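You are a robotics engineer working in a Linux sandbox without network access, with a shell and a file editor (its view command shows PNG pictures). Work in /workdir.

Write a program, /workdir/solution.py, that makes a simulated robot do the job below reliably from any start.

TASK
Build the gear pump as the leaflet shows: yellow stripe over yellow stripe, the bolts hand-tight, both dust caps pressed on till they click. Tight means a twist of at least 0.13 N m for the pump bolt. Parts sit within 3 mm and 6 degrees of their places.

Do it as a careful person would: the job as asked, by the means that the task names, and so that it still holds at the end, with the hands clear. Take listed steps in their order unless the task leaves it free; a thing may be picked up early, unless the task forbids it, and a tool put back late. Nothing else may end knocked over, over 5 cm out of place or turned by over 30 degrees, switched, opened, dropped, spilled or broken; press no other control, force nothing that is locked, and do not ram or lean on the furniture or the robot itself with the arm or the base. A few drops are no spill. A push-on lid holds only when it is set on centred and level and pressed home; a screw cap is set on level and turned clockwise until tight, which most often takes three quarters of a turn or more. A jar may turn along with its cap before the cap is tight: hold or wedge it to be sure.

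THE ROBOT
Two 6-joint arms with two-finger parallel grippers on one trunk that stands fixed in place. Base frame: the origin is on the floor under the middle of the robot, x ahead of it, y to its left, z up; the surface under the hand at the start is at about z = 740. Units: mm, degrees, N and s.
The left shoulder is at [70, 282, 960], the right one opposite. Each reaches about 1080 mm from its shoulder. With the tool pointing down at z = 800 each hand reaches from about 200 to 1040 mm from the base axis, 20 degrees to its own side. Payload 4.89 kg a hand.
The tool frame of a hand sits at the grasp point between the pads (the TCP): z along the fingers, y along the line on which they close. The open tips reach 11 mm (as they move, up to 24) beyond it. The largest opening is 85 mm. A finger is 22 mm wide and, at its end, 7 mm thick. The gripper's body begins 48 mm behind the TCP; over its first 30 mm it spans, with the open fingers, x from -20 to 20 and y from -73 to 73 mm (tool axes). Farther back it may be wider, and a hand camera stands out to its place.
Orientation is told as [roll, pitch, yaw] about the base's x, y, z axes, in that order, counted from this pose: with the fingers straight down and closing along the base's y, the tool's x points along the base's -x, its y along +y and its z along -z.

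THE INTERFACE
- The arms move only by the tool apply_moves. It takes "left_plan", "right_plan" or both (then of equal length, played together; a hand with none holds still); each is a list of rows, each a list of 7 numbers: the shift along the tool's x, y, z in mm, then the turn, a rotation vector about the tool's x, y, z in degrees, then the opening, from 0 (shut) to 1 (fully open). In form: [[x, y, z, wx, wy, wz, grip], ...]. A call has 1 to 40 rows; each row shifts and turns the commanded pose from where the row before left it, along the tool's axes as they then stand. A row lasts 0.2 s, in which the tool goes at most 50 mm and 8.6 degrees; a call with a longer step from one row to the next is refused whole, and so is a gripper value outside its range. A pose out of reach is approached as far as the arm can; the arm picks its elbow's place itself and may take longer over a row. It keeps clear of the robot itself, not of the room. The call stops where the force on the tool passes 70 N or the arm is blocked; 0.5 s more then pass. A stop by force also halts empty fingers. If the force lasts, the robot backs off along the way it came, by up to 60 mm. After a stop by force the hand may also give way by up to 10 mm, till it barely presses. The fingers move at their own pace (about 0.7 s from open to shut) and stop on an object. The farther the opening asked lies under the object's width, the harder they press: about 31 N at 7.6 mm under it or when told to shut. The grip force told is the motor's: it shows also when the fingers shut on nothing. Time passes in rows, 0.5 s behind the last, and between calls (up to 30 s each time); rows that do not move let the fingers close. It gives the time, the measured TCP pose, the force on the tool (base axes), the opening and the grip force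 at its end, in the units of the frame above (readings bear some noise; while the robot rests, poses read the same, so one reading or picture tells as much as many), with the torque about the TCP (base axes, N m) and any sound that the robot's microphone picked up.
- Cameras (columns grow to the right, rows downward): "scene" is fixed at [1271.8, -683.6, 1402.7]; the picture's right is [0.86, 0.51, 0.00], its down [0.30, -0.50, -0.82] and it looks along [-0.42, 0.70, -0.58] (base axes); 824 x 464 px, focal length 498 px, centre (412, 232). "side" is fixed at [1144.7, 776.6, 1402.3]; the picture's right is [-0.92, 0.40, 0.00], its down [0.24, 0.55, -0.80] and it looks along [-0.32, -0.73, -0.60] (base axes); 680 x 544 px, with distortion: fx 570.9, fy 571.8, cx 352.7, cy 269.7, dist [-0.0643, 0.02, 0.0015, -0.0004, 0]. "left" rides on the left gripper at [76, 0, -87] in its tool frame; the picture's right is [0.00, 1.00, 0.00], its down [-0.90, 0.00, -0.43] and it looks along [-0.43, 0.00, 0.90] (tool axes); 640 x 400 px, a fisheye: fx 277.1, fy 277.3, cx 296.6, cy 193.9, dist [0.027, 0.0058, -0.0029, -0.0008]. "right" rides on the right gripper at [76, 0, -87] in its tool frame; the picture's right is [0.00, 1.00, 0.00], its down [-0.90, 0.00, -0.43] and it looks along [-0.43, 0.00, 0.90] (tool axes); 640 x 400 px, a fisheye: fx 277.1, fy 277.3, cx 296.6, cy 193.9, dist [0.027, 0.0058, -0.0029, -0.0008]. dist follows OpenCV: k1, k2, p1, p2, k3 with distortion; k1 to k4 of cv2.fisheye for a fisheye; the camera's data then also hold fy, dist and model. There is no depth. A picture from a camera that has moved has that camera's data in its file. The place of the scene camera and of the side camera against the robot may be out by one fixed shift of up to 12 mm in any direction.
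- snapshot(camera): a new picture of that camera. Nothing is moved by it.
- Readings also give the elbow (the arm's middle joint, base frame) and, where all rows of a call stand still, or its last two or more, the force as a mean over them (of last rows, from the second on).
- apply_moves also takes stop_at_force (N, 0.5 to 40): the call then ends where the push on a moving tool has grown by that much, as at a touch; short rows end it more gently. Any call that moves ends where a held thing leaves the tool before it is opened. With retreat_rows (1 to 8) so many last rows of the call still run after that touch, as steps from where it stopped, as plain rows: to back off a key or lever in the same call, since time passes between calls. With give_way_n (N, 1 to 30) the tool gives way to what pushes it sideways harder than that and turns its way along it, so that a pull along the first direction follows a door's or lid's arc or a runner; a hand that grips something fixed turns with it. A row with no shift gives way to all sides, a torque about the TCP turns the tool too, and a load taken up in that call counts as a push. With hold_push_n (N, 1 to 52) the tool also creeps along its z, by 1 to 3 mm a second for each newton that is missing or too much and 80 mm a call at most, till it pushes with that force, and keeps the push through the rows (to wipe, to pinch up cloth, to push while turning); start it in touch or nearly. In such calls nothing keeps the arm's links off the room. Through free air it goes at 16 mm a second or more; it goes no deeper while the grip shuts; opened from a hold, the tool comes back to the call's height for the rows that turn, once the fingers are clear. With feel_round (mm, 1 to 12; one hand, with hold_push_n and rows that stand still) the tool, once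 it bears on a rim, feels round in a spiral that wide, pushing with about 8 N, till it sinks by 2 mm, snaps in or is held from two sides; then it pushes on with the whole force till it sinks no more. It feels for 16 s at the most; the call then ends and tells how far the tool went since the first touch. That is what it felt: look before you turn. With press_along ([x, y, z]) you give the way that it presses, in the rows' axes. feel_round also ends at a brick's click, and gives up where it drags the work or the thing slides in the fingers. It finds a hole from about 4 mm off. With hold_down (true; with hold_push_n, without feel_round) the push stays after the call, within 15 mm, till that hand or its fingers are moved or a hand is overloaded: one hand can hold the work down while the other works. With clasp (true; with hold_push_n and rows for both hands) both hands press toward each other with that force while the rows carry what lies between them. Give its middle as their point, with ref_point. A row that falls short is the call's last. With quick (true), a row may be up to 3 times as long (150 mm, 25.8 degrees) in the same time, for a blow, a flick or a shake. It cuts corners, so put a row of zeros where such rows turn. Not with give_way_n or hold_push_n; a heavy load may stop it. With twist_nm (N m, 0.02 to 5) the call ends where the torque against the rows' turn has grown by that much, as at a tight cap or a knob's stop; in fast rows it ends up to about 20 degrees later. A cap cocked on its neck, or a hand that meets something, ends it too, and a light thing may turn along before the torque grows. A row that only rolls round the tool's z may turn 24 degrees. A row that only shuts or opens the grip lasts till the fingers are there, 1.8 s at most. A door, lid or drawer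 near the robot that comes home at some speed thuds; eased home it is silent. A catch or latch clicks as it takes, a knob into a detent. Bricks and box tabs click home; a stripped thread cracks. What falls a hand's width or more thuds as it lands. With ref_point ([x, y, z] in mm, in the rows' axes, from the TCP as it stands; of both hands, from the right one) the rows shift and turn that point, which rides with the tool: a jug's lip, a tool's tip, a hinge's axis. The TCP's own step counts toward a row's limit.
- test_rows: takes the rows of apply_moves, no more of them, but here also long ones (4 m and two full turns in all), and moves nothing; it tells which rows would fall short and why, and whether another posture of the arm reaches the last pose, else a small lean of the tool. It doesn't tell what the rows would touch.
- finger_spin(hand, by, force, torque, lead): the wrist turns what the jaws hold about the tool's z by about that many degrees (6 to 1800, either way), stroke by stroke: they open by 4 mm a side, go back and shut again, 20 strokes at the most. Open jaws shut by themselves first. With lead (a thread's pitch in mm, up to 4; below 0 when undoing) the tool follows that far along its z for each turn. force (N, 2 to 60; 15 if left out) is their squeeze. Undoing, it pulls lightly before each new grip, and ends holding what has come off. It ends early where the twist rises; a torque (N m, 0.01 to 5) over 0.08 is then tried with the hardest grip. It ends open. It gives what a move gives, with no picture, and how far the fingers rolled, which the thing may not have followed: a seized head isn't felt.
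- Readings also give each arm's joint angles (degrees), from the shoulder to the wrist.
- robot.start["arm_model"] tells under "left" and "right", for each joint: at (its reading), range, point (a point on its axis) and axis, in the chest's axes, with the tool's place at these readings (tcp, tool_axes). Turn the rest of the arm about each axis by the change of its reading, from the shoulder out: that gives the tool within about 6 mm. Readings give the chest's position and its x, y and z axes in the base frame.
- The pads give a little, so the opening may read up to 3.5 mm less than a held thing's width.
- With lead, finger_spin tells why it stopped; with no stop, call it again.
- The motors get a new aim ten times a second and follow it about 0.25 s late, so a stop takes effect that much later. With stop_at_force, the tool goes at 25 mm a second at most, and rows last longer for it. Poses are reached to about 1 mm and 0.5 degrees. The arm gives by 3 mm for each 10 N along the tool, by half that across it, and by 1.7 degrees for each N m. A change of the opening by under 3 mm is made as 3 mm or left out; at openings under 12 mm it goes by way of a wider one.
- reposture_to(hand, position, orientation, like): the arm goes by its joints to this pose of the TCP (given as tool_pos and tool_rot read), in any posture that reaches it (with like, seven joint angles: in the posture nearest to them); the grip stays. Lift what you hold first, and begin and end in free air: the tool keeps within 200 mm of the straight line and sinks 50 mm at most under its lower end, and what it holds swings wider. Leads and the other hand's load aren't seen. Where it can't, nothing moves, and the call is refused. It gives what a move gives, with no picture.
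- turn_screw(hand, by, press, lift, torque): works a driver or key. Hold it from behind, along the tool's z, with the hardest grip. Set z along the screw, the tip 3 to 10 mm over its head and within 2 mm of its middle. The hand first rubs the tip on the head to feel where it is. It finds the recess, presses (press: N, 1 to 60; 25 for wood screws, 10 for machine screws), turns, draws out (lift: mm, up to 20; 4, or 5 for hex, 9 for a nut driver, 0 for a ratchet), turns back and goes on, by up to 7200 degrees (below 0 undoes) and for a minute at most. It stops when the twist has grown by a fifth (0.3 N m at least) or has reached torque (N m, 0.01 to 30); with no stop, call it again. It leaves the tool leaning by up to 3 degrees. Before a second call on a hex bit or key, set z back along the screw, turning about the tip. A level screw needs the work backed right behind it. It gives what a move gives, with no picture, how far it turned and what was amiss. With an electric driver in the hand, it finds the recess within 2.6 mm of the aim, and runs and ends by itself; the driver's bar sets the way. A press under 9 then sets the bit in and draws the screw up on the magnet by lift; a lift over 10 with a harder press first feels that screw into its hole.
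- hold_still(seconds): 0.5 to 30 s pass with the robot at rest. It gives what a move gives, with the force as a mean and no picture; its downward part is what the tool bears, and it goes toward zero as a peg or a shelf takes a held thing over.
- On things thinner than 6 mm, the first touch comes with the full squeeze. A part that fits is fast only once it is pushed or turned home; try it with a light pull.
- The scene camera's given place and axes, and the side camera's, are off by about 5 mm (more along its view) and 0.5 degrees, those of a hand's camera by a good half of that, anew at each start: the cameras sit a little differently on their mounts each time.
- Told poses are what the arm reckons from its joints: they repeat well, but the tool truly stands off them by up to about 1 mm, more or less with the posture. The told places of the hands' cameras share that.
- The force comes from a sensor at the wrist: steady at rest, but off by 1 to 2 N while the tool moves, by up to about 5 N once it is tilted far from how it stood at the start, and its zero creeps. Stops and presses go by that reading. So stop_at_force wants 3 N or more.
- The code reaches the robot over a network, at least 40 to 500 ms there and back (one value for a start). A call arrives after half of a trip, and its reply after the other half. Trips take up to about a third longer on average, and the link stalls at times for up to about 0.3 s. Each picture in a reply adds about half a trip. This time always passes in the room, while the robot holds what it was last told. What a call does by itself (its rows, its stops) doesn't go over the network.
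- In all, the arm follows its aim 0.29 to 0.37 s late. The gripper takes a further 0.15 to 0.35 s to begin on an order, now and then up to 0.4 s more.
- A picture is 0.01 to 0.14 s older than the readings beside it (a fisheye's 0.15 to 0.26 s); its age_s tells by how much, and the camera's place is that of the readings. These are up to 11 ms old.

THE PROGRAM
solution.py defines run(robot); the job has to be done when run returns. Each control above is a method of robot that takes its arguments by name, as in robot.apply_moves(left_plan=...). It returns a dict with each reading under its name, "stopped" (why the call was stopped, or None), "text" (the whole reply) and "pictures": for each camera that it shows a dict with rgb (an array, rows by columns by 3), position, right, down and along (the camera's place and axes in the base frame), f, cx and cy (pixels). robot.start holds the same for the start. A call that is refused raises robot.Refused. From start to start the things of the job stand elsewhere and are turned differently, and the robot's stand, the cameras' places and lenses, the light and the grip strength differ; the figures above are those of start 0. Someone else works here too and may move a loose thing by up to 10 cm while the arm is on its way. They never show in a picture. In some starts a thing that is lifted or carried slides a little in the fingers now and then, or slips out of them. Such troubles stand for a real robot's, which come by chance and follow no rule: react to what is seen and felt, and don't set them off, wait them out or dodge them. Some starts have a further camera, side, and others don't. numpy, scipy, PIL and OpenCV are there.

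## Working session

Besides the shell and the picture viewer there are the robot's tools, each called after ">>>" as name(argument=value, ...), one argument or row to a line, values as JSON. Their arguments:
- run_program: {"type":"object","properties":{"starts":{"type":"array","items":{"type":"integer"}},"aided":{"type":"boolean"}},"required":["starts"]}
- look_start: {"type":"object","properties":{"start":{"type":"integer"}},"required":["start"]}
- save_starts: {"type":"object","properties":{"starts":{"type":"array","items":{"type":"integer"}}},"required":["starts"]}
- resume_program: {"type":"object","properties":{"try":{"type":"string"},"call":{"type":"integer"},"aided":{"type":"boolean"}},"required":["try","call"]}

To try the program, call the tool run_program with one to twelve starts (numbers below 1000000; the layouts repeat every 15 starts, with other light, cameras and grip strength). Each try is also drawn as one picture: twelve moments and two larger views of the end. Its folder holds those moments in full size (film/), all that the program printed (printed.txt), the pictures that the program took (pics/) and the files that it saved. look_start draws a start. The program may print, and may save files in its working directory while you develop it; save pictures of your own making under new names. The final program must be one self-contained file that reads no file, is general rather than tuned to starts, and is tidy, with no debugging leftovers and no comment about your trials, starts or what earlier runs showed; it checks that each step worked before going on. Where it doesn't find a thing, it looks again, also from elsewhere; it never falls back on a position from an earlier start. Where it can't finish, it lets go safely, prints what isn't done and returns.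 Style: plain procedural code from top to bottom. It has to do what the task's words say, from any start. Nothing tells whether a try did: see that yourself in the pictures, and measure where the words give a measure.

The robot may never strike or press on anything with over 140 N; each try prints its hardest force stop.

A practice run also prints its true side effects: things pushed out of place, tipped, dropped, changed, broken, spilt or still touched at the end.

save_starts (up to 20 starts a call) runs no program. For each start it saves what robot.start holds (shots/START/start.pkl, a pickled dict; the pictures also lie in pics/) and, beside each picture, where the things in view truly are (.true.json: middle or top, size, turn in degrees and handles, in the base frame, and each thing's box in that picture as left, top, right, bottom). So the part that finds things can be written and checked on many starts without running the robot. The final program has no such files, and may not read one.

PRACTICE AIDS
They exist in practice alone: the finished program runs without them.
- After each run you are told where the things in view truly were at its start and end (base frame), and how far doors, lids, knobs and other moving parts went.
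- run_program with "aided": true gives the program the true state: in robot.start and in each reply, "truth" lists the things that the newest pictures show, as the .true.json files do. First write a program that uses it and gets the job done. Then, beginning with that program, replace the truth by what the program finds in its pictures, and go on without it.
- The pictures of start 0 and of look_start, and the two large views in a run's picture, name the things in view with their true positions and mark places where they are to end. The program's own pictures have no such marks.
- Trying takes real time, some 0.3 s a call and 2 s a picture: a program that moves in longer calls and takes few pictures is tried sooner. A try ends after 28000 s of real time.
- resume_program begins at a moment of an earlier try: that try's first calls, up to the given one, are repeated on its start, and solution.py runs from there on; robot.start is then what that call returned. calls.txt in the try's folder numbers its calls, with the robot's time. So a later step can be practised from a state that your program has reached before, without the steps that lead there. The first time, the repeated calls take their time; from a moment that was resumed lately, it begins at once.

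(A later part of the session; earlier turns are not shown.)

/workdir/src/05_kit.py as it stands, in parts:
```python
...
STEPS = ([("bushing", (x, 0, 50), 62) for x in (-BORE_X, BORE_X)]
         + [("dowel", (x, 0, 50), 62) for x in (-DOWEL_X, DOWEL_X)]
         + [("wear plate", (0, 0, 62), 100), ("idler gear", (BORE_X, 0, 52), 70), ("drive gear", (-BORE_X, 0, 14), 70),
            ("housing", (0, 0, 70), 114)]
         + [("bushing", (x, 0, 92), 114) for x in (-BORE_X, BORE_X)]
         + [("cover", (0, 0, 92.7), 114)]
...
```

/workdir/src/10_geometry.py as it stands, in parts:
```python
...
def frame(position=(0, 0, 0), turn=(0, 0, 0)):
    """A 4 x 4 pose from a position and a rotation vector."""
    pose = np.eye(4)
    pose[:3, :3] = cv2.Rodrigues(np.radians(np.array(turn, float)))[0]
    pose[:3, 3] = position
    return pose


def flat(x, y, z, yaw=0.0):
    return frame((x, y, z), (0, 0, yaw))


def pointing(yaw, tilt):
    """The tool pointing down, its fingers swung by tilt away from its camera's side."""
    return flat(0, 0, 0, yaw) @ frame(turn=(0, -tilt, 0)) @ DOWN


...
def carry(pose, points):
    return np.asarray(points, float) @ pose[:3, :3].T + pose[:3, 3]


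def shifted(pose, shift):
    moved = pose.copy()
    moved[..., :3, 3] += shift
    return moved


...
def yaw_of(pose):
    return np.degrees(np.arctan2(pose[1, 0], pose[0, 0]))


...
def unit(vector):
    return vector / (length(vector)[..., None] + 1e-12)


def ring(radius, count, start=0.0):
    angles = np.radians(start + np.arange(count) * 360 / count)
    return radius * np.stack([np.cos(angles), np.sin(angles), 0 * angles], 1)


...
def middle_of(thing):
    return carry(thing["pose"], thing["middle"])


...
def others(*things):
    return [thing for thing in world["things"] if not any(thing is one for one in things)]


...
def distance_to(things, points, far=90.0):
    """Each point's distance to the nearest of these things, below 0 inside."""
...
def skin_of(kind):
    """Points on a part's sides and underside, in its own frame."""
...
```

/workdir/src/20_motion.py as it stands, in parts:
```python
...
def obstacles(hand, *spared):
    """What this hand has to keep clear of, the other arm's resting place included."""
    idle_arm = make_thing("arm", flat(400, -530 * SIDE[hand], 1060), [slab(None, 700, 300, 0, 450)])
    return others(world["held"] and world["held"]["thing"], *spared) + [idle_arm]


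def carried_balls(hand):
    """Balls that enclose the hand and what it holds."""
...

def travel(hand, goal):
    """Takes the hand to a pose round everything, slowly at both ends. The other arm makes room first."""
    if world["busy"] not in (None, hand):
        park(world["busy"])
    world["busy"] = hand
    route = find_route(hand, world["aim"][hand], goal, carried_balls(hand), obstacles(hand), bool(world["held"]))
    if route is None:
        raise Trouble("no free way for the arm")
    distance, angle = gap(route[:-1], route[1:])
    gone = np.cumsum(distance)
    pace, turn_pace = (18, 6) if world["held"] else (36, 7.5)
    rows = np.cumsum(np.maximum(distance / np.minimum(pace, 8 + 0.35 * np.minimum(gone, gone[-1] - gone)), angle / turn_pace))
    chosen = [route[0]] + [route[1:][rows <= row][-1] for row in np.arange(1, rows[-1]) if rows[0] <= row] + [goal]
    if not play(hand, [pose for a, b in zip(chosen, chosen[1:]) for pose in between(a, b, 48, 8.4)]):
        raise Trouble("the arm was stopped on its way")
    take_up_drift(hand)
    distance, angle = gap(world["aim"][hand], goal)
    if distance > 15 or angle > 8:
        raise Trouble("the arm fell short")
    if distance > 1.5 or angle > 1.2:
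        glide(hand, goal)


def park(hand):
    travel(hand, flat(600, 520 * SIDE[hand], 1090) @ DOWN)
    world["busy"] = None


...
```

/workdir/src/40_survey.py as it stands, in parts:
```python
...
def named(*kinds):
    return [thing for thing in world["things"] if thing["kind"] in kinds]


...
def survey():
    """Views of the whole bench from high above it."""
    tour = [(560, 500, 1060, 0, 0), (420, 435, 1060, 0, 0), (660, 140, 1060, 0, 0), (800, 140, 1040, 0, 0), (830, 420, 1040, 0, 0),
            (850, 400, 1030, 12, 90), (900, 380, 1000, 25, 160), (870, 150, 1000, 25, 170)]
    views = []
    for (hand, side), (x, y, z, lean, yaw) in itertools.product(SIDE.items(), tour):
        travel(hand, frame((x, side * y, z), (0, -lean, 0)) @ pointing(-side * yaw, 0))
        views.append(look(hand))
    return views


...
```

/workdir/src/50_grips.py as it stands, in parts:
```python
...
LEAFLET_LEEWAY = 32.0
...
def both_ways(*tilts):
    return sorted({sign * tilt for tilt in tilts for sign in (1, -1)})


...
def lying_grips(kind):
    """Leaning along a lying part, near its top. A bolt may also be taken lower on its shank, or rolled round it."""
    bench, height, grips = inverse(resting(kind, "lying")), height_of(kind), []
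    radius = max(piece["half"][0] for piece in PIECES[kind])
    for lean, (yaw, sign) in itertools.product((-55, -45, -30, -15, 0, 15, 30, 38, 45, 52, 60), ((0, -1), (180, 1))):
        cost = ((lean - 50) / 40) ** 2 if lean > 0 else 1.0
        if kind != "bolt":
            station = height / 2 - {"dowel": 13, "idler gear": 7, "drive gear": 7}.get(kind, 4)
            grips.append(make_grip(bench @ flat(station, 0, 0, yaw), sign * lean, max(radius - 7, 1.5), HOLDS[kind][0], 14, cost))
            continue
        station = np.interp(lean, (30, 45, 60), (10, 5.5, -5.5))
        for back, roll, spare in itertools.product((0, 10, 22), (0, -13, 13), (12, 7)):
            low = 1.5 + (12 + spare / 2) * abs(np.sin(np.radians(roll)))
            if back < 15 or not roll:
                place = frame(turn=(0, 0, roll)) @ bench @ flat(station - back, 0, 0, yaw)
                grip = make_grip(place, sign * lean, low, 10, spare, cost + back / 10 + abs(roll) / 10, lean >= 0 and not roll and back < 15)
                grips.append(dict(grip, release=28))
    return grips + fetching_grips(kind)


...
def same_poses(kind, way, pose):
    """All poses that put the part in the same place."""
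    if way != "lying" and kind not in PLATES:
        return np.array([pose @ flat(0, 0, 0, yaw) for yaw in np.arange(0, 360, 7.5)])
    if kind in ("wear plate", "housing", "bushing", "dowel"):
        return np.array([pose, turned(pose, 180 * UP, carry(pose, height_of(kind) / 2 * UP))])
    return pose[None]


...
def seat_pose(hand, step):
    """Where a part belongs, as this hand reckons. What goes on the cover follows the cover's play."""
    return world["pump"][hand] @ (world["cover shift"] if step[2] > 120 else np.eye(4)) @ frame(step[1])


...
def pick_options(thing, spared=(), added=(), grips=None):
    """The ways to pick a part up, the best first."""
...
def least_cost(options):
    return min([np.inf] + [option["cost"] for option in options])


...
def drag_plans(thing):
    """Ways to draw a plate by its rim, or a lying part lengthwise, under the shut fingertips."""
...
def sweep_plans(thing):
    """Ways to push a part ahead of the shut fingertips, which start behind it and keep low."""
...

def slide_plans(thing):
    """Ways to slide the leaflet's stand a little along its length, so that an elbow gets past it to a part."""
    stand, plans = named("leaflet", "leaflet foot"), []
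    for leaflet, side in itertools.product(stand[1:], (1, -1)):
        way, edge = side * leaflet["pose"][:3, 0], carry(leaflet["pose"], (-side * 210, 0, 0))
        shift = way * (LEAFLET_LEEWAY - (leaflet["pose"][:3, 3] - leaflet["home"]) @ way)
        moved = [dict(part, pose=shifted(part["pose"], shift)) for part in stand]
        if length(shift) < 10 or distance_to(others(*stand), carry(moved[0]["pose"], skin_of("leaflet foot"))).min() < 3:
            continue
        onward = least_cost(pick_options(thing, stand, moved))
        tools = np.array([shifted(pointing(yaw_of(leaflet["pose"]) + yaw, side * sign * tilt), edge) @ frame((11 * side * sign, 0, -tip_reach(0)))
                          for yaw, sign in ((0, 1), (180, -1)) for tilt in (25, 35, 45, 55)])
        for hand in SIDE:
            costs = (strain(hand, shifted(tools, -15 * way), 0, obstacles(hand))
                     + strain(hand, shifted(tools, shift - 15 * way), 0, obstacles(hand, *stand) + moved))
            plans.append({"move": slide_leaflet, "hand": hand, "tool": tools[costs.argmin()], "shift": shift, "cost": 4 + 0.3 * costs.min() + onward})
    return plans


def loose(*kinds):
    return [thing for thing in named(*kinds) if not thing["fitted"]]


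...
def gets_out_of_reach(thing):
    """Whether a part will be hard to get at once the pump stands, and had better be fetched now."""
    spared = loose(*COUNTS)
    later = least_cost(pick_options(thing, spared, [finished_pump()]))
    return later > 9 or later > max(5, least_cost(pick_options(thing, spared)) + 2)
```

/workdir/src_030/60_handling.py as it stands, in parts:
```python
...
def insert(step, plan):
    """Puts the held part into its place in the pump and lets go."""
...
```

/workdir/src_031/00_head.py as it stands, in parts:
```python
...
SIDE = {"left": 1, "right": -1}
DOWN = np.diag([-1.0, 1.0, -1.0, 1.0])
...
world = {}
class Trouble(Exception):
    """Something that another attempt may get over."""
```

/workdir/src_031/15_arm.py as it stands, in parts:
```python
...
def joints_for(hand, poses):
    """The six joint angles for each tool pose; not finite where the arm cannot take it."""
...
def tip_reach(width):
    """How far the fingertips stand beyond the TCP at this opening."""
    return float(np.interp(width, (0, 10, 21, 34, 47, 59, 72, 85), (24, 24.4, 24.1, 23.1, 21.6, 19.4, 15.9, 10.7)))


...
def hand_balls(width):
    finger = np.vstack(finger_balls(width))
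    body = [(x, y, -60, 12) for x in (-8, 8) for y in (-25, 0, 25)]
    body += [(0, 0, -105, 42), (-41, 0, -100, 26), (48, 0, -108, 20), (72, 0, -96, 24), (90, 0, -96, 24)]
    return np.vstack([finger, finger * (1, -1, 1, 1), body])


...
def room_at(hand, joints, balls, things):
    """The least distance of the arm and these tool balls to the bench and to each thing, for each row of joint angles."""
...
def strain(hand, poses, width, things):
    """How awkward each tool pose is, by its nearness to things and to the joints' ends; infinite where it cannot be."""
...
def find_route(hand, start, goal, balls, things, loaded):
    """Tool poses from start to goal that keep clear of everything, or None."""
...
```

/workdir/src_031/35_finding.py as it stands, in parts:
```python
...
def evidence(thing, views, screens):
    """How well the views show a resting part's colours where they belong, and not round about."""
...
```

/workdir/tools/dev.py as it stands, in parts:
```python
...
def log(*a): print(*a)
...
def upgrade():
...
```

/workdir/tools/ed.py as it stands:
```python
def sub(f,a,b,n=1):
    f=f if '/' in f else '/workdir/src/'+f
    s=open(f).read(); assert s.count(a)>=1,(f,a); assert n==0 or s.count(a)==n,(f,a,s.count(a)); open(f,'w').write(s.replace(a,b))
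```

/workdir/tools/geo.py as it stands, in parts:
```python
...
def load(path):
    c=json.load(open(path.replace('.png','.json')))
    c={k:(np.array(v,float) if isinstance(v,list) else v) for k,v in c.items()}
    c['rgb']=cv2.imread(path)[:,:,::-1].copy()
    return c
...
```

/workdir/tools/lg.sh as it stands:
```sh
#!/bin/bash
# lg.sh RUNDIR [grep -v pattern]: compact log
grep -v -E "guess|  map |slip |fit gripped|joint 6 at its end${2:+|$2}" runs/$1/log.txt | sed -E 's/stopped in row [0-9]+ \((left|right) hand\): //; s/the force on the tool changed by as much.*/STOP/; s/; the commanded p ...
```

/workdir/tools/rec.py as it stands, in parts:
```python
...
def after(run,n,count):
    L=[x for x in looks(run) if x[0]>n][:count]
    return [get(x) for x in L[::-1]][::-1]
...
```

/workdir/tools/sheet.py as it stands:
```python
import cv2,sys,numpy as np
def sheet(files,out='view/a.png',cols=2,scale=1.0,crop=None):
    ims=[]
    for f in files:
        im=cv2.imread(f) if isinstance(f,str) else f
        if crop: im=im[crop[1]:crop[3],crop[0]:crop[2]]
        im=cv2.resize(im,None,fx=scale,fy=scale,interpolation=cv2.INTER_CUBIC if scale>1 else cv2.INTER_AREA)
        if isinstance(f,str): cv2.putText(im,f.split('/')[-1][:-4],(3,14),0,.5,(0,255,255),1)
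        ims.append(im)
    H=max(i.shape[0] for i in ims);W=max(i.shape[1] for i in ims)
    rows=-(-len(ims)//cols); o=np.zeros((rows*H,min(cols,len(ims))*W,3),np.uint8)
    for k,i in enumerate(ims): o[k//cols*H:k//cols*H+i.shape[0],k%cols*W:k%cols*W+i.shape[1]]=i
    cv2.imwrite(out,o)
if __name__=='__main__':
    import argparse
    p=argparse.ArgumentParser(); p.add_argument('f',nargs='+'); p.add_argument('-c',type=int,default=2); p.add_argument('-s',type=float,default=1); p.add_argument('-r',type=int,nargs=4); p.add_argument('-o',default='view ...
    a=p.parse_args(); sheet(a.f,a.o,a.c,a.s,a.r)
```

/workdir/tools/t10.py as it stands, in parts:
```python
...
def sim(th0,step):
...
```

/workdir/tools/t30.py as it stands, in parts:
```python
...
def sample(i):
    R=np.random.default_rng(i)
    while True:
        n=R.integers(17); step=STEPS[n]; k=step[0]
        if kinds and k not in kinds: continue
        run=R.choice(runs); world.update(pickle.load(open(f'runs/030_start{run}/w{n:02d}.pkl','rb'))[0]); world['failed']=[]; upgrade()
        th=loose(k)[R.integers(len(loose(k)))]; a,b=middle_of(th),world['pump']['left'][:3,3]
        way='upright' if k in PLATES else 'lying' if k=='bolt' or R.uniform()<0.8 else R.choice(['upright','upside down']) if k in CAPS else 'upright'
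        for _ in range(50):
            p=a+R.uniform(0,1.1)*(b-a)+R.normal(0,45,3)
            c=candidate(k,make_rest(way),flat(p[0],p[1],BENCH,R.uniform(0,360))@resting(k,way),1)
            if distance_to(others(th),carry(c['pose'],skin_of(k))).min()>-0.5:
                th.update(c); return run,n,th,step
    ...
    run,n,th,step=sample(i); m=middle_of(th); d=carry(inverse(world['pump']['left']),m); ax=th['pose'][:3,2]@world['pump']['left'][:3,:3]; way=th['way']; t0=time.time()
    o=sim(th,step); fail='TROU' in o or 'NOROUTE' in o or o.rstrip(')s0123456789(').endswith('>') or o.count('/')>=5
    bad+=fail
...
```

```bash
cd /workdir; tail -12 runs/031_start53/calls.txt | cut -c1-400; cat > /tmp/a.py <<'E'
import sys; sys.path.insert(0,'/workdir/tools')
from dev import *
d=pickle.load(open('runs/031_start53/w04.pkl','rb')); world.update(d[0]); upgrade()
for h in SIDE:
    print(h,world['aim'][h], joints_for(h,world['aim'][h]))
    r=room_at(h,joints_for(h,world['aim'][h])[None],hand_balls(85),obstacles(h))
    print([(t,round(float(x),1)) for t,x in zip(['bench']+[t['kind'] for t in obstacles(h)],r[:,0]) if x<30])
print(world['busy'])
E
python /tmp/a.py
```

```text
796 1639.7 s apply_moves
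797 1641.0 s hold_still
798 1641.2 s snapshot
799 1659.0 s apply_moves
800 1660.3 s hold_still
801 1660.5 s snapshot
802 1669.6 s apply_moves
803 1671.1 s apply_moves
804 1688.1 s apply_moves
805 1707.1 s apply_moves
806 1715.1 s apply_moves
807 1716.2 s apply_moves
left [[  -1.      0.      0.    600.16]
 [   0.      1.      0.    519.92]
 [  -0.      0.     -1.   1089.72]
 [   0.      0.      0.      1.  ]] [-24.58   5.95  91.53  97.5   90.04 -24.62]
[]
right [[ -0.94  -0.01   0.33 424.86]
 [  0.08   0.96   0.28  80.52]
 [ -0.32   0.29  -0.9  825.36]
 [  0.     0.     0.     1.  ]] [ 41.72  28.57 119.38 173.35  90.76  43.66]
[('rail', -19.9)]
right
```

```bash
cd /workdir; ls runs | tail -40 | tr '\n' ' '; grep -l "no grip on the housing" runs/*/log.txt; cat > /tmp/a.py <<'E'
import sys; sys.path.insert(0,'/workdir/tools')
from dev import *
d=pickle.load(open('runs/031_start53/w04.pkl','rb')); world.update(d[0]); upgrade()
world['things']=[t for t in world['things'] if t['kind']!='rail']
h='right'
r=room_at(h,joints_for(h,world['aim'][h])[None],hand_balls(85),obstacles(h))
print([(t,round(float(x),1)) for t,x in zip(['bench']+[t['kind'] for t in obstacles(h)],r[:,0]) if x<40])
for t in named('clutter','leaflet'): print(t['kind'],carry(t['pose'],t['corners']).min(0),carry(t['pose'],t['corners']).max(0))
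goal=flat(600, 520 * SIDE[h], 1090) @ DOWN
print(find_route(h,world['aim'][h],goal,hand_balls(85),obstacles(h),False) is None)
E
python /tmp/a.py
```

```text
025_start7 026_start7 027_start15 027_start16 027_start18 027_start19 027_start20 027_start21 027_start22 027_start23 027_start24 027_start26 027_start27 027_start29 028_start21 029_start16 030_start30 030_start31 030_start32 030_start33 030_start35 030_start36 030_start38 030_start39 030_start40 030_start41 030_start43 030_start44 031_start45 031_start47 031_start48 031_start49 031_start50 031_start52 031_start53 031_start54 031_start55 031_start57 031_start58 031_start59 runs/027_start16/log.txt
runs/027_start23/log.txt
runs/031_start53/log.txt
[('leaflet', 37.5)]
leaflet [ 458.5  -299.41  744.18] [ 632.82  127.3  1009.82]
clutter [ 448. -782.  740.] [ 562. -596.  989.]
clutter [448. 362. 740.] [538. 554. 989.]
False
```

```bash
cd /workdir; W=200 tools/lg.sh 031_start53 | grep -n -i -E "housing" | head -20; for f in runs/031_start53/w00.pkl; do python tools/why.py $f housing 1068 -88; done
```

```text
5: 105 207 plan housing [1006.43 -70.74 751.] upright drag right tilt 25 cost 7.8 [-15. -25.98 0.]
7: 112 242 TROUBLE the fingertips missed the housing @ move_part>drag
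8: 113 245 plan housing [1006.36 -70.91 751.] upright drag right tilt 25 cost 7.6 [-15. -25.98 0.]
10: 135 306 TROUBLE no grip on the housing @ move_part
11: 155 358 TROUBLE no grip on the housing @ move_part
12: 175 404 TROUBLE no grip on the housing @ move_part
13: 195 450 TROUBLE no grip on the housing @ move_part
14: 215 496 TROUBLE no grip on the housing @ move_part
15: 235 542 TROUBLE no grip on the housing @ move_part
16: 255 589 TROUBLE no grip on the housing @ move_part
17: 275 635 TROUBLE no grip on the housing @ move_part
18: 295 681 TROUBLE no grip on the housing @ move_part
19: 315 728 TROUBLE no grip on the housing @ move_part
housing [1067.19  -87.76  751.  ] axis [0. 0. 1.] 12
  -75.7 right leaflet 3 z [ 0.3   0.6  -0.74] x [-0.33 -0.66 -0.67] w 22.3 cost 3.4 [  4.  88.  10. 123.  55. -51.]
  -75.7 right leaflet 3 z [ 0.3   0.6  -0.74] x [0.33 0.66 0.67] w 22.3 cost 3.4 [  4.  88.  10. 123.  55. 129.]
  -75.7 right leaflet 3 z [ 0.3   0.6  -0.74] x [0.33 0.66 0.67] w 22.3 cost 3.4 [  4.  88.  10. 123.  55. 129.]
  -75.7 right leaflet 3 z [ 0.3   0.6  -0.74] x [-0.33 -0.66 -0.67] w 22.3 cost 3.4 [  4.  88.  10. 123.  55. -51.]
  -77.9 right leaflet 0 z [ 0.35  0.7  -0.62] x [-0.28 -0.55 -0.79] w 22.3 cost 3.7 [  2.  86.  21. 139.  46. -48.]
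  -77.9 right leaflet 0 z [ 0.35  0.7  -0.62] x [0.28 0.55 0.79] w 22.3 cost 3.7 [  2.  86.  21. 139.  46. 132.]
  -77.9 right leaflet 0 z [ 0.35  0.7  -0.62] x [0.28 0.55 0.79] w 22.3 cost 3.7 [  2.  86.  21. 139.  46. 132.]
  -77.9 right leaflet 0 z [ 0.35  0.7  -0.62] x [-0.28 -0.55 -0.79] w 22.3 cost 3.7 [  2.  86.  21. 139.  46. -48.]
  -80.3 right leaflet 0 z [ 0.33  0.65 -0.68] x [-0.31 -0.61 -0.73] w 22.3 cost 3.5 [  3.  86.  17. 132.  51. -50.]
  -80.3 right leaflet 0 z [ 0.33  0.65 -0.68] x [0.31 0.61 0.73] w 22.3 cost 3.5 [  3.  86.  17. 132.  51. 130.]
  -80.3 right leaflet 0 z [ 0.33  0.65 -0.68] x [0.31 0.61 0.73] w 22.3 cost 3.5 [  3.  86.  17. 132.  51. 130.]
  -80.3 right leaflet 0 z [ 0.33  0.65 -0.68] x [-0.31 -0.61 -0.73] w 22.3 cost 3.5 [  3.  86.  17. 132.  51. -50.]
```

```bash
cd /workdir; grep -v "  map " runs/031_start53/log.txt | sed -n 4,32p | cut -c1-220; sed -n 105,120p runs/031_start53/calls.txt; ls runs/031_start53/v01[0-3]*
```

```text
 105    207 STEP -1 bushing cpu 27
 105    207   plan housing [1006.43  -70.74  751.  ] upright drag right tilt 25 cost 7.8  [-15.   -25.98   0.  ]
 110    234       guess housing upright 740.0 [1006.4  -70.9  751. ] 153 ev 0.78 share 0.84
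 110    234       guess housing upright 740.0 [1006.3  -70.9  751. ] 153 ev 0.78 share 0.83
 110    234       guess housing upright 740.0 [1004.6  -54.2  751. ] 41 ev 0.33 share 0.34
 110    234    shove: moved 0.2 0.0 true [1008.  -71.  751.]
 112    242   TROUBLE the fingertips missed the housing @ move_part>drag
 113    245   plan housing [1006.36  -70.91  751.  ] upright drag right tilt 25 cost 7.6  [-15.   -25.98   0.  ]
 116    259       guess housing upright 740.0 [1066.4  -88.2  751. ] 153 ev 0.76 share 0.89
 116    259       guess housing upright 740.0 [1054.6  -54.7  751. ] 66 ev 0.28 share 0.36
 116    259    shove: moved 62.5 0.4 true [1068.  -88.  751.]
 125    283       guess housing upright 740.0 [1066.9  -87.8  751. ] 153 ev 0.84 share 0.95
 135    306       guess housing upright 740.0 [1067.2  -87.8  751. ] 153 ev 0.82 share 0.98
 135    306   TROUBLE no grip on the housing @ move_part
 145    330       guess housing upright 740.0 [1067.   -87.8  751. ] 153 ev 0.86 share 0.95
 155    358       guess housing upright 740.0 [1067.2  -87.8  751. ] 153 ev 0.81 share 0.98
 155    358   TROUBLE no grip on the housing @ move_part
 165    381       guess housing upright 740.0 [1066.9  -87.9  751. ] 153 ev 0.84 share 0.95
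 175    404       guess housing upright 740.0 [1067.3  -88.   751. ] 153 ev 0.82 share 0.99
 175    404   TROUBLE no grip on the housing @ move_part
 185    427       guess housing upright 740.0 [1066.8  -88.   751. ] 153 ev 0.84 share 0.95
 195    450       guess housing upright 740.0 [1067.2  -87.7  751. ] 153 ev 0.81 share 0.98
 195    450   TROUBLE no grip on the housing @ move_part
 205    473       guess housing upright 740.0 [1066.9  -88.   751. ] 153 ev 0.84 share 0.95
 215    496       guess housing upright 740.0 [1067.3  -87.8  751. ] 153 ev 0.82 share 0.98
 215    496   TROUBLE no grip on the housing @ move_part
 225    519       guess housing upright 740.0 [1066.9  -87.9  751. ] 153 ev 0.84 share 0.95
 235    542       guess housing upright 740.0 [1067.3  -87.9  751. ] 153 ev 0.82 share 0.99
 235    542   TROUBLE no grip on the housing @ move_part
105 207.0 s apply_moves
106 226.1 s apply_moves
107 231.6 s apply_moves
108 232.8 s apply_moves
109 234.0 s hold_still
110 234.3 s snapshot
111 238.9 s apply_moves
112 242.1 s apply_moves
113 244.6 s apply_moves
114 257.9 s apply_moves
115 259.2 s hold_still
116 259.5 s snapshot
117 270.9 s apply_moves
118 272.2 s hold_still
119 272.5 s snapshot
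120 277.2 s apply_moves
runs/031_start53/v0110_spot_housing.jpg
runs/031_start53/v0116_spot_housing.jpg
runs/031_start53/v0135_found0_housing.jpg
runs/031_start53/v0135_found1_housing.jpg
runs/031_start53/v0135_found2_housing.jpg
```

```bash
cd /workdir; cp -r src src_032; cat > /tmp/e.py <<'E'
import sys; sys.path.insert(0,'/workdir/tools')
from ed import sub
# routes by way of the resting place
sub('20_motion.py','''def travel(hand, goal):
    """Takes the hand to a pose round everything, slowly at both ends. The other arm makes room first."""
    if world["busy"] not in (None, hand):
        park(world["busy"])
    world["busy"] = hand
    route = find_route(hand, world["aim"][hand], goal, carried_balls(hand), obstacles(hand), bool(world["held"]))
    if route is None:
        raise Trouble("no free way for the arm")
''','''def parking_pose(hand):
    return flat(600, 520 * SIDE[hand], 1090) @ DOWN


def route_to(hand, goal):
    """A free way to a pose, if need be by way of the hand's parking place."""
    start, balls, things = world["aim"][hand], carried_balls(hand), obstacles(hand)
    for stops in ([start, goal], [start, parking_pose(hand), goal]):
        legs = [find_route(hand, a, b, balls, things, bool(world["held"])) for a, b in zip(stops, stops[1:])]
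        if all(leg is not None for leg in legs):
            return np.concatenate(legs)
    raise Trouble("no free way for the arm")


def travel(hand, goal):
    """Takes the hand to a pose round everything, slowly at both ends. The other arm makes room first."""
    if world["busy"] not in (None, hand):
        park(world["busy"])
    world["busy"] = hand
    route = route_to(hand, goal)
''')
sub('20_motion.py','travel(hand, flat(600, 520 * SIDE[hand], 1090) @ DOWN)','travel(hand, parking_pose(hand))')
# survey from other places each time
sub('40_survey.py','''    """Views of the whole bench from high above it."""
''','''    """Views of the whole bench from high above it, from other places each time."""
    world["aside"] = carry(flat(0, 0, 0, 137), world["aside"])
''') if 0 else None
E
python /tmp/e.py; grep -n "searches" src/*.py
```

```text
src/40_survey.py:347:    world.update({"ruled out": [], "searches": world["searches"] + 1})
src/40_survey.py:348:    places = [(x, y, BENCH) for y in (-300, 0, 300) for x in (720, 960)] + ring(60, 5)[world["searches"] % 5]
src/70_run.py:136:                  "ruled out": [], "searches": 0, "troubles": [], "failed": [], "cover shift": np.eye(4), "steps": list(STEPS), "mount": {hand: np.eye(4) for hand in SIDE}})
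```

```bash
cd /workdir; cat tools/rec.py tools/t40.py; grep -h "   cover" runs/030_*/log.txt | head -8; du -sh runs; df -h /workdir | tail -1
```

```text
"""recorded looks of a run"""
import sys; sys.path.insert(0,'/workdir/tools')
from dev import *
import re
def looks(run):
    S=sorted(glob.glob(f'/workdir/runs/{run}/s[0-9]*.pkl'))
    P=[f for f in sorted(glob.glob(f'/workdir/runs/{run}/pics/*_[lr]*.png'),key=lambda f:int(os.path.basename(f).split('_')[0])) if '/000_' not in f]
    assert len(S)==len(P),(len(S),len(P))
    return [(int(s[-8:-4]),s,p) for s,p in zip(S,P)]
def get(item):
    n,s,p=item; d=pickle.load(open(s,'rb')); world.update(d['state'])
    c=json.load(open(p.replace('.png','.json'))); c['rgb']=cv2.imread(p)[:,:,::-1].copy()
    v=make_view(d['hand'],c,d['tool'],d['width']); v['raw']=c['rgb']; v['tool']=d['tool']; v['n']=n
    v['truth']=[dict(t,name=NAMES.get(t['name'],t['name'])) for t in d['truth']]
    return v
def after(run,n,count):
    L=[x for x in looks(run) if x[0]>n][:count]
    return [get(x) for x in L[::-1]][::-1]
def crop(v,point,half=55,px=260):
    c=project(v,np.array([point],float))[0]; h=half*v['focal'][0]/length(eye_of(v)-point); s=px/2/h
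    M=np.array([[s,0,-(c[0]-h)*s],[0,s,-(c[1]-h)*s]])
    return cv2.warpAffine(np.ascontiguousarray(v['raw'][:,:,::-1]),M,(px,px),flags=cv2.INTER_CUBIC),M
"""replays the recorded searches after drops with the present finder"""
import sys; sys.path.insert(0,'/workdir/tools')
from rec import *
import dev
dev.log=lambda *a:None
def events(run):
    L=[l for l in open(f'/workdir/runs/{run}/log.txt') if 'guess' not in l]; kind=None; out=[]
    for l in L:
        m=re.search(r'plan (?:drag )?([a-z ]+) \[([^\]]*)\]',l)
        if m: kind=m.group(1)
        if 'TROUBLE' in l and ('stopped on its way' in l and ('fit>travel' in l or 'set_down>travel' in l) or 'left the fingers' in l): out.append((int(l.split()[0]),kind))
    return out
def tru(views,kind,p):
    T=[t for v in views for t in v['truth'] if t['name']==kind]
    return min(T,key=lambda t:length(np.array(t['centre'])-p)) if T else None
def aim_of(v,d): return carry(v['tool'],(0,0,d))
def desc(g,views):
    t=tru(views,g['kind'],middle_of(g)); e=middle_of(g)-t['centre'] if t else np.full(3,99.)
    tilt=np.degrees(np.arccos(np.clip(g['pose'][2,2],-1,1)))
    return '%s%s f%d m%.2f s%.2f e%s t%.0f/%s'%(g['way'][:3],'*' if g['fitted'] else '',g['floor']-740,g['merit'],g['share'],e.round(1) if length(e)<30 else 'FALSE',tilt,t and t['tilt'])
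if __name__=='__main__':
  for run in sorted(os.path.basename(d) for a in sys.argv[1:] for d in glob.glob('/workdir/runs/'+a+'*')):
    for n,kind in events(run):
        if os.environ.get('K') and kind not in os.environ['K']: continue
        vs=after(run,n,6); upgrade(); t0=time.time()
        if len(vs)<6: continue
        mid=aim_of(vs[0],200); G=likeliest(all_guesses(kind,vs[:3],mid,260)); places=[]
        for g in G:
            if len(places)<3 and all(length(middle_of(g)-middle_of(o))>30 for o in places): places.append(g)
        t1=time.time(); close=length(aim_of(vs[3],90)-aim_of(vs[4],90))<5
        near=[g for g in places if length((middle_of(g)-aim_of(vs[3],90))[:2])<70]; b=best_guess(near[0],vs[3:]) if close and near else None
        print(run[-2:],n,kind,'|',' | '.join(re.sub(r' s\S+ e\[.*?\] t\S+',' ok',re.sub(r' s\S+ eFALSE.*',' X',desc(g,vs))) for g in places),'=>',b and desc(b,vs),'%.0f+%.0fs'%(t1-t0,time.time()-t1),flush=True)
 391    774    cover [-0.6   0.11 -0.06] [ 0.    0.   -0.38] share 0.78
 437    972    cover [ 0.03 -0.35 -0.11] [ 0.    0.   -0.41] share 0.78
 482   1168    cover [ 0.18 -0.02 -0.1 ] [0.   0.   0.09] share 0.68
 527   1359    cover [ 0.36 -0.23 -0.07] [ 0.    0.   -0.23] share 0.75
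 588   1585    cover [ 0.01 -0.31 -0.11] [ 0.    0.   -0.33] share 0.74
 479   1099    cover [ 0.16  0.18 -0.19] [0.   0.   0.13] share 0.84
 526   1302    cover [-0.04  0.39 -0.08] [ 0.    0.   -0.21] share 0.85
 572   1509    cover [ 0.42  0.02 -0.07] [ 0.    0.   -0.07] share 0.88
3.6G	runs
/dev/vda        252G  5.1G   77G   7% /
```

```bash
cd /workdir; cat > /tmp/a.py <<'E'
import sys; sys.path.insert(0,'/workdir/tools')
from rec import *
for run in sorted(glob.glob('runs/030_*')):
    run=os.path.basename(run)
    ns=[int(l.split()[0]) for l in open(f'runs/{run}/log.txt') if '   cover [' in l][:1]
    for n in ns:
        v=after(run,n-1,1); upgrade(); th=named('cover')[0]
        seat=seat_pose(v[0]['hand'],STEPS[10])
        print(run,[round(float(evidence(dict(th,pose=seat@flat(0,0,0,a)),v,[])),2) for a in (0,180)])
E
python /tmp/a.py
```

```text
030_start30 [0.54, 0.08]
030_start31 [0.52, 0.08]
030_start32 [0.36, 0.07]
030_start33 [0.49, 0.08]
030_start35 [0.45, 0.07]
030_start36 [0.6, 0.08]
030_start38 [0.52, 0.08]
030_start39 [0.53, 0.08]
030_start40 [0.45, 0.08]
030_start43 [0.41, 0.08]
030_start44 [0.55, 0.08]
```

```bash
cd /workdir; cat > /tmp/e.py <<'E'
import sys,re; sys.path.insert(0,'/workdir/tools')
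from ed import sub
def swap(f,name,new):
    f='/workdir/src/'+f; s=open(f).read()
    m=re.search(r'^def '+name+r'\(.*?(?=^\n\n(?:def |@|#|[A-Z_]+ =)|\Z)',s,re.S|re.M); assert m,name
    open(f,'w').write(s[:m.start()]+new.lstrip('\n')+s[m.end():])
swap('50_grips.py','slide_plans','''
def slide_plan(stand, offset):
    """How to slide the leaflet and its foot along their length, to this offset from their own place."""
    pose, present = stand[1]["pose"], named("leaflet foot", "leaflet")
    reach = offset - (pose[:3, 3] - stand[1]["home"]) @ pose[:3, 0]
    side, shift, plans = np.sign(reach), reach * pose[:3, 0], []
    stages = [[dict(part, pose=shifted(part["pose"], share * shift)) for part in stand] for share in (0, 0.5, 1)]
    free = distance_to(others(*present), np.vstack([carry(foot["pose"], skin_of("leaflet foot")) for foot, _ in stages[1:]])).min() > 3
    tools = np.array([shifted(pointing(yaw_of(pose) + yaw, side * sign * tilt), carry(pose, (-side * 210, 0, 0)))
                      @ frame((11 * side * sign, 0, -tip_reach(0))) for yaw, sign in ((0, 1), (180, -1)) for tilt in (15, 25, 35, 45, 55)])
    for hand in SIDE:
        costs = sum(strain(hand, shifted(tools, share * shift - 15 * unit(shift)), 0, obstacles(hand, *present) + stage)
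                    for share, stage in zip((0, 0.5, 1), stages))
        plans.append({"move": slide_leaflet, "hand": hand, "tool": tools[costs.argmin()], "shift": shift, "stand": stages[-1],
                      "cost": 4 + 0.2 * costs.min() if free and abs(reach) > 10 else np.inf})
    return min(plans, key=lambda plan: plan["cost"])


def slide_plans(thing, spared=()):
    """Ways to slide the leaflet aside so that an elbow gets past it; beyond its leeway only where it can be slid back."""
    stand, plans = named("leaflet foot", "leaflet"), []
    for offset in both_ways(LEAFLET_LEEWAY, 70, 110, 150) if stand else []:
        plan = slide_plan(stand, offset)
        cost = plan["cost"] + (slide_plan(plan["stand"], 0)["cost"] + abs(offset) / 50 if abs(offset) > LEAFLET_LEEWAY else 0)
        if np.isfinite(cost):
            plans.append(dict(plan, cost=cost + least_cost(pick_options(thing, stand, plan["stand"]))))
    return plans
''')
sub('50_grips.py','def slide_plans(thing, spared=()):','def slide_plans(thing):')
E
python /tmp/e.py; cat >> tools/ed.py <<'E'
import re
def swap(f,name,new):
    f='/workdir/src/'+f; s=open(f).read()
    m=re.search(r'^def '+name+r'\(.*?(?=^\n\n(?:def |@|#|[A-Z_]+ =)|\Z)',s,re.S|re.M); assert m,name
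    open(f,'w').write(s[:m.start()]+new.lstrip('\n')+s[m.end():])
E
cat > tools/t31.py <<'E'
"""monte carlo of parts shifted at random: t31.py seed count [kinds]"""
from t10 import *
from why import why
seed,count=int(sys.argv[1]),int(sys.argv[2]); kinds=[k.replace('_',' ') for k in sys.argv[3:]]
runs=[31,33,39,44,36,38,32,40,43,35,30]
def sample(i):
    R=np.random.default_rng(i)
    while True:
        n=R.integers(17); step=STEPS[n]; k=step[0]
        if kinds and k not in kinds or k in('dowel','idler gear','wear plate'): continue
        run=R.choice(runs); world.update(pickle.load(open(f'runs/030_start{run}/wmap.pkl','rb'))[0]); world['failed']=[]; upgrade()
        first=loose(k)[R.integers(len(loose(k)))]
        if not gets_out_of_reach(first):
            world.update(pickle.load(open(f'runs/030_start{run}/w{n:02d}.pkl','rb'))[0]); world['failed']=[]; upgrade()
            th=loose(k)[R.integers(len(loose(k)))]
        else: th,step=first,None
        for _ in range(50):
            s=ring(R.uniform(40,100),1,R.uniform(0,360))[0]
            if min(distance_to(others(th),carry(shifted(th['pose'],a*s),skin_of(k))).min() for a in(.25,.5,.75,1))>0:
                th['pose']=shifted(th['pose'],s); return run,n,th,step
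if __name__=='__main__':
  bad=0
  for i in (range(seed,seed+count) if count else map(int,os.environ['I'].split())):
    run,n,th,step=sample(i); m=middle_of(th); way=th['way']; t0=time.time(); k=th['kind']
    o=sim(th,step)
    if not step and 'TROU' not in o and not o.endswith('>'): o+=' |'+sim(th,next(s for s in STEPS if s[0]==k))
    elif not step: o+=' ok'
    fail='TROU' in o or 'NOROUTE' in o or o.rstrip(')s0123456789(').endswith('>') or o.count('/')>=5
    bad+=fail
    if fail or o.count('/')>3 or 'SLIDE' in o or not count: print('FAIL' if fail else 'long',i,run,k,way,m.round(),o[:170],flush=True)
  print('failed',bad,'of',count)
E
cd tools; cd ..; export OMP_NUM_THREADS=1 OPENBLAS_NUM_THREADS=1; (PYTHONPATH=tools timeout 560 python tools/t31.py 0 100 > /tmp/m0.txt 2>&1 &) ; PYTHONPATH=tools timeout 560 python tools/t31.py 100 100 > /tmp/m1.txt 2>&1; sleep 5; cat /tmp/m0.txt /tmp/m1.txt
```

```text
Traceback (most recent call last):
  File "/workdir/tools/t31.py", line 2, in <module>
    from t10 import *
  File "/workdir/tools/t10.py", line 1, in <module>
    from t4 import *
  File "/workdir/tools/t4.py", line 1, in <module>
    from dev import *
  File "/workdir/tools/dev.py", line 3, in <module>
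    import numpy as np, cv2
ModuleNotFoundError: No module named 'cv2'
Traceback (most recent call last):
  File "/workdir/tools/t31.py", line 2, in <module>
    from t10 import *
  File "/workdir/tools/t10.py", line 1, in <module>
    from t4 import *
  File "/workdir/tools/t4.py", line 1, in <module>
    from dev import *
  File "/workdir/tools/dev.py", line 3, in <module>
    import numpy as np, cv2
ModuleNotFoundError: No module named 'cv2'
```

```bash
cd /workdir; export OMP_NUM_THREADS=1 OPENBLAS_NUM_THREADS=1; (timeout 560 python tools/t31.py 0 100 > /tmp/m0.txt 2>&1 &) ; timeout 560 python tools/t31.py 100 100 > /tmp/m1.txt 2>&1; sleep 5; cat /tmp/m0.txt /tmp/m1.txt
```

```text
FAIL 1 38 bushing upright [1052. -173.  750.]  TROUBLE no grip
FAIL 6 38 housing upright [1070.  -75.  751.]  TROUBLE no grip ok
long 41 30 bolt lying [993.  13. 748.]  SLIDE_LEAFLET l[   2. -110.] -35/13.6(3s) l -52/5.2
FAIL 57 40 bushing upright [999. 238. 750.]  TROUBLE no grip
long 82 30 bolt lying [1024.   48.  748.]  SLIDE_LEAFLET l[   2. -110.] -35/13.6(2s) l -46/5.9> l -45/1.3
FAIL 85 31 bolt lying [967.  -3. 748.]  TROUBLE no grip ok
FAIL 94 39 bushing upright [1063.    6.  750.]  TROUBLE no grip
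FAIL 95 38 housing upright [1044.  -50.  751.]  TROUBLE no grip ok
FAIL 96 43 bolt lying [959. 209. 750.]  TROUBLE no grip ok
FAIL 102 33 housing upright [1068.   98.  751.]  TROUBLE no grip
long 134 30 bolt lying [985. -17. 748.]  SLIDE_LEAFLET l[   2. -110.] -35/15.4(4s) l -52/6.6
FAIL 139 36 housing upright [1101.  -34.  751.]  TROUBLE no grip ok
long 157 39 bushing upright [1004.   42.  750.]  SLIDE_LEAFLET r[-1. 32.] 15/6.6(1s) r -44/4.1
FAIL 165 38 bushing upright [1086. -188.  750.]  TROUBLE no grip
long 183 30 blue cap upright [593. 220. 749.]  SLIDE_LEAFLET l[  1. -70.] -35/10.1(6s) l -28/3.4
FAIL 188 33 housing upright [1078.   94.  751.]  TROUBLE no grip
failed 4 of 100
```

```bash
cd /workdir; cat > /tmp/a.py <<'E'
import sys; sys.path.insert(0,'/workdir/tools'); sys.argv=['x','0','0']
from t31 import *
for i in map(int,os.environ['I'].split()):
    run,n,th,step=sample(i); print('----',i,run,n,'pump',world['pump']['left'][:2,3].round(),'leaflet',middle_of(named('leaflet')[0]).round())
    why(th,2); stand=named('leaflet foot','leaflet')
    print('  slides',[(o,round(slide_plan(stand,o)['cost'],1),round(slide_plan(slide_plan(stand,o)['stand'],0)['cost'],1)) for o in both_ways(32,70,110,150,200)])
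    world['things']=others(*stand)
    print('  without leaflet: pick',least_cost(pick_options(th)),'drag',least_cost(drag_plans(th)),'sweep',least_cost(sweep_plans(th)))
E
export OMP_NUM_THREADS=1 OPENBLAS_NUM_THREADS=1; (I="1 6 57 85 94" python /tmp/a.py > /tmp/m0.txt 2>&1 &); I="95 96 102 139 165 188" python /tmp/a.py; cat /tmp/m0.txt
```

```text
---- 95 38 7 pump [ 860. -100.] leaflet [547. -86. 877.]
housing [1044.49  -49.73  751.  ] axis [0. 0. 1.] 28
  -14.1 left leaflet 3 z [ 0.63 -0.32 -0.71] x [-0.63  0.32 -0.71] w 58 cost 2.8 [ 16.  88.  19. 151.  82.  -8.]
  -14.1 left leaflet 3 z [ 0.63 -0.32 -0.71] x [-0.63  0.32 -0.71] w 58 cost 2.8 [ 16.  88.  19. 151.  82.  -8.]
  slides [(-200, inf, inf), (-150, inf, inf), (-110, inf, inf), (-70, inf, inf), (-32, inf, inf), (32, inf, inf), (70, inf, inf), (110, inf, inf), (150, inf, inf), (200, inf, inf)]
  without leaflet: pick 4.56087008098595 drag 5.770227393690605 sweep 13.647793650521038
---- 96 43 14 pump [840. 101.] leaflet [1079.  182.  877.]
bolt [959.2  209.49 750.39] axis [ 1.   -0.01 -0.01] 84
  -11.1 left tall rack 0 z [ 0.17  0.22 -0.96] x [-0.99  0.05 -0.16] w 10 cost 4.9 [  9.  74.  29. 111. 104.   6.]
  -11.1 left tall rack 0 z [ 0.17  0.22 -0.96] x [-0.99  0.05 -0.16] w 10 cost 3.9 [  9.  77.  23. 108. 104.   6.]
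  slides [(-200, inf, inf), (-150, inf, np.float64(inf)), (-110, inf, inf), (-70, inf, inf), (-32, np.float64(inf), np.float64(inf)), (32, inf, np.float64(inf)), (70, inf, inf), (110, np.float64(inf), np.float64(inf)), (150, np.float64(inf), np.float64(inf)), (200, np.float64(inf), np.float64(inf))]
  without leaflet: pick inf drag inf sweep 14.585821634818748
---- 102 33 7 pump [860. 100.] leaflet [546. 126. 877.]
housing [1067.92   98.06  751.  ] axis [0. 0. 1.] 28
  -54.3 left leaflet 3 z [ 0.52 -0.27 -0.81] x [ 0.72 -0.37  0.59] w 22.3 cost 3.3 [ 10.  87.  13. 135.  80. 166.]
  -54.3 left leaflet 3 z [ 0.52 -0.27 -0.81] x [-0.72  0.37 -0.59] w 22.3 cost 3.3 [ 10.  87.  13. 135.  80. -14.]
  slides [(-200, inf, inf), (-150, inf, np.float64(4.1)), (-110, inf, np.float64(4.1)), (-70, np.float64(4.1), np.float64(4.1)), (-32, np.float64(4.1), np.float64(4.1)), (32, np.float64(4.1), np.float64(4.1)), (70, np.float64(4.1), np.float64(4.1)), (110, np.float64(4.1), np.float64(inf)), (150, np.float64(4.1), np.float64(inf)), (200, np.float64(4.1), np.float64(inf))]
  without leaflet: pick 4.715593158601074 drag 7.171831984541904 sweep 12.757928914920058
---- 139 36 7 pump [860.   1.] leaflet [558.  31. 877.]
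housing [1100.52  -33.82  751.  ] axis [0. 0. 1.] 0
  slides [(-200, inf, inf), (-150, inf, inf), (-110, inf, inf), (-70, inf, inf), (-32, inf, inf), (32, inf, inf), (70, inf, inf), (110, inf, inf), (150, inf, inf), (200, inf, inf)]
  without leaflet: pick inf drag 6.420473096890227 sweep inf
---- 165 38 9 pump [ 860. -100.] leaflet [547. -86. 877.]
bushing [1086.13 -188.09  750.  ] axis [0. 0. 1.] 21
  -52.6 right leaflet 2 z [ 0.84 -0.22 -0.5 ] x [ 0.48 -0.13  0.87] w 20 cost 0.9 [  11.   93.   16.  166.  112. -166.]
  -52.6 right leaflet 2 z [ 0.84 -0.22 -0.5 ] x [ 0.48 -0.13  0.87] w 20 cost 2.4 [  11.   93.   16.  166.  112. -166.]
  slides [(-200, inf, inf), (-150, inf, inf), (-110, inf, inf), (-70, inf, inf), (-32, inf, inf), (32, inf, inf), (70, inf, inf), (110, inf, inf), (150, inf, inf), (200, inf, inf)]
  without leaflet: pick 1.4167391251042505 drag inf sweep 9.927696421377838
---- 188 33 7 pump [860. 100.] leaflet [546. 126. 877.]
housing [1077.73   94.35  751.  ] axis [0. 0. 1.] 16
  -54.2 left leaflet 3 z [ 0.59 -0.31 -0.74] x [ 0.66 -0.34  0.67] w 22.3 cost 3.4 [ 10.  87.  16. 144.  78. 167.]
  -54.2 left leaflet 3 z [ 0.59 -0.31 -0.74] x [-0.66  0.34 -0.67] w 22.3 cost 3.4 [ 10.  87.  16. 144.  78. -13.]
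  slides [(-200, inf, inf), (-150, inf, np.float64(4.1)), (-110, inf, np.float64(4.1)), (-70, np.float64(4.1), np.float64(4.1)), (-32, np.float64(4.1), np.float64(4.1)), (32, np.float64(4.1), np.float64(4.1)), (70, np.float64(4.1), np.float64(4.1)), (110, np.float64(4.1), np.float64(inf)), (150, np.float64(4.1), np.float64(inf)), (200, np.float64(4.1), np.float64(inf))]
  without leaflet: pick 5.528626982076135 drag 7.599239497287472 sweep 13.554493361727184
---- 1 38 8 pump [ 860. -100.] leaflet [547. -86. 877.]
bushing [1051.56 -173.09  750.  ] axis [0. 0. 1.] 25
  -22.1 right leaflet 0 z [ 0.66  0.18 -0.73] x [-0.71 -0.19 -0.68] w 20 cost 3.5 [  5.  75.  42. 160.  83.  -8.]
  -23.6 right leaflet 0 z [ 0.71  0.19 -0.68] x [-0.66 -0.18 -0.73] w 20 cost 3.5 [  4.  76.  45. 167.  82.  -7.]
  slides [(-200, inf, inf), (-150, inf, inf), (-110, inf, inf), (-70, inf, inf), (-32, inf, inf), (32, inf, inf), (70, inf, inf), (110, inf, inf), (150, inf, inf), (200, inf, inf)]
  without leaflet: pick 1.0172706698428473 drag inf sweep 9.050721724972208
---- 6 38 7 pump [ 860. -100.] leaflet [547. -86. 877.]
housing [1070.36  -75.27  751.  ] axis [0. 0. 1.] 8
  -72.5 right leaflet 2 z [ 0.33  0.65 -0.68] x [-0.31 -0.61 -0.73] w 22.3 cost 3.5 [  4.  89.  11. 130.  51. -48.]
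  -72.5 right leaflet 2 z [ 0.33  0.65 -0.68] x [0.31 0.61 0.73] w 22.3 cost 3.5 [  4.  89.  11. 130.  51. 132.]
  slides [(-200, inf, inf), (-150, inf, inf), (-110, inf, inf), (-70, inf, inf), (-32, inf, inf), (32, inf, inf), (70, inf, inf), (110, inf, inf), (150, inf, inf), (200, inf, inf)]
  without leaflet: pick 6.4311150571442015 drag 6.680930169863845 sweep 14.99443852059228
---- 57 40 1 pump [840. 100.] leaflet [1136.  184.  877.]
bushing [999.16 238.24 750.  ] axis [0. 0. 1.] 33
  -2.0 left tall rack 0 z [ 0.17  0.   -0.98] x [-0.98 -0.   -0.17] w 20 cost 1.5 [  3.  78.  19. 108.  91.   3.]
  -2.0 left tall rack 0 z [ 0.17 -0.02 -0.98] x [-0.98  0.13 -0.17] w 20 cost 0.0 [  3.  78.  20. 108.  89.  -5.]
  slides [(-200, np.float64(inf), np.float64(inf)), (-150, np.float64(inf), np.float64(inf)), (-110, np.float64(inf), np.float64(inf)), (-70, np.float64(inf), np.float64(inf)), (-32, np.float64(inf), np.float64(inf)), (32, np.float64(inf), np.float64(inf)), (70, np.float64(inf), np.float64(inf)), (110, inf, np.float64(inf)), (150, inf, np.float64(inf)), (200, inf, inf)]
  without leaflet: pick inf drag inf sweep inf
---- 85 31 12 pump [860.   0.] leaflet [554. -17. 877.]
bolt [966.87  -3.01 747.78] axis [0.94 0.33 0.08] 144
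  -2.8 left bushing 0 z [ 0.54 -0.03 -0.84] x [0.79 0.38 0.49] w 10 cost 2.5 [  19.   77.   32.  141.   99. -142.]
  -3.8 left bushing 0 z [ 0.54 -0.03 -0.84] x [0.79 0.38 0.49] w 10 cost 4.0 [  19.   77.   32.  141.   99. -141.]
  slides [(-200, np.float64(4.1), np.float64(inf)), (-150, np.float64(4.1), np.float64(4.1)), (-110, np.float64(4.1), np.float64(4.1)), (-70, np.float64(4.1), np.float64(4.1)), (-32, np.float64(4.1), np.float64(4.1)), (32, np.float64(4.1), np.float64(4.1)), (70, inf, np.float64(4.1)), (110, inf, inf), (150, inf, inf), (200, inf, inf)]
  without leaflet: pick inf drag 15.113314383863045 sweep 10.956707591590705
---- 94 39 0 pump [860.  50.] leaflet [549.  82. 877.]
bushing [1062.81    5.5   750.  ] axis [0. 0. 1.] 4
  -47.0 left leaflet 2 z [ 0.76 -0.31 -0.57] x [-0.53  0.22 -0.82] w 20 cost 3.7 [ 14.  93.  14. 161.  83.  -5.]
  -47.2 left leaflet 2 z [ 0.72 -0.3  -0.63] x [-0.58  0.24 -0.78] w 20 cost 3.6 [ 14.  93.   9. 153.  83.  -6.]
  slides [(-200, inf, np.float64(4.1)), (-150, inf, inf), (-110, inf, inf), (-70, inf, np.float64(4.1)), (-32, np.float64(4.1), np.float64(4.1)), (32, np.float64(4.1), np.float64(4.1)), (70, np.float64(4.1), np.float64(4.1)), (110, inf, np.float64(4.7)), (150, inf, np.float64(inf)), (200, inf, inf)]
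  without leaflet: pick inf drag inf sweep inf
```

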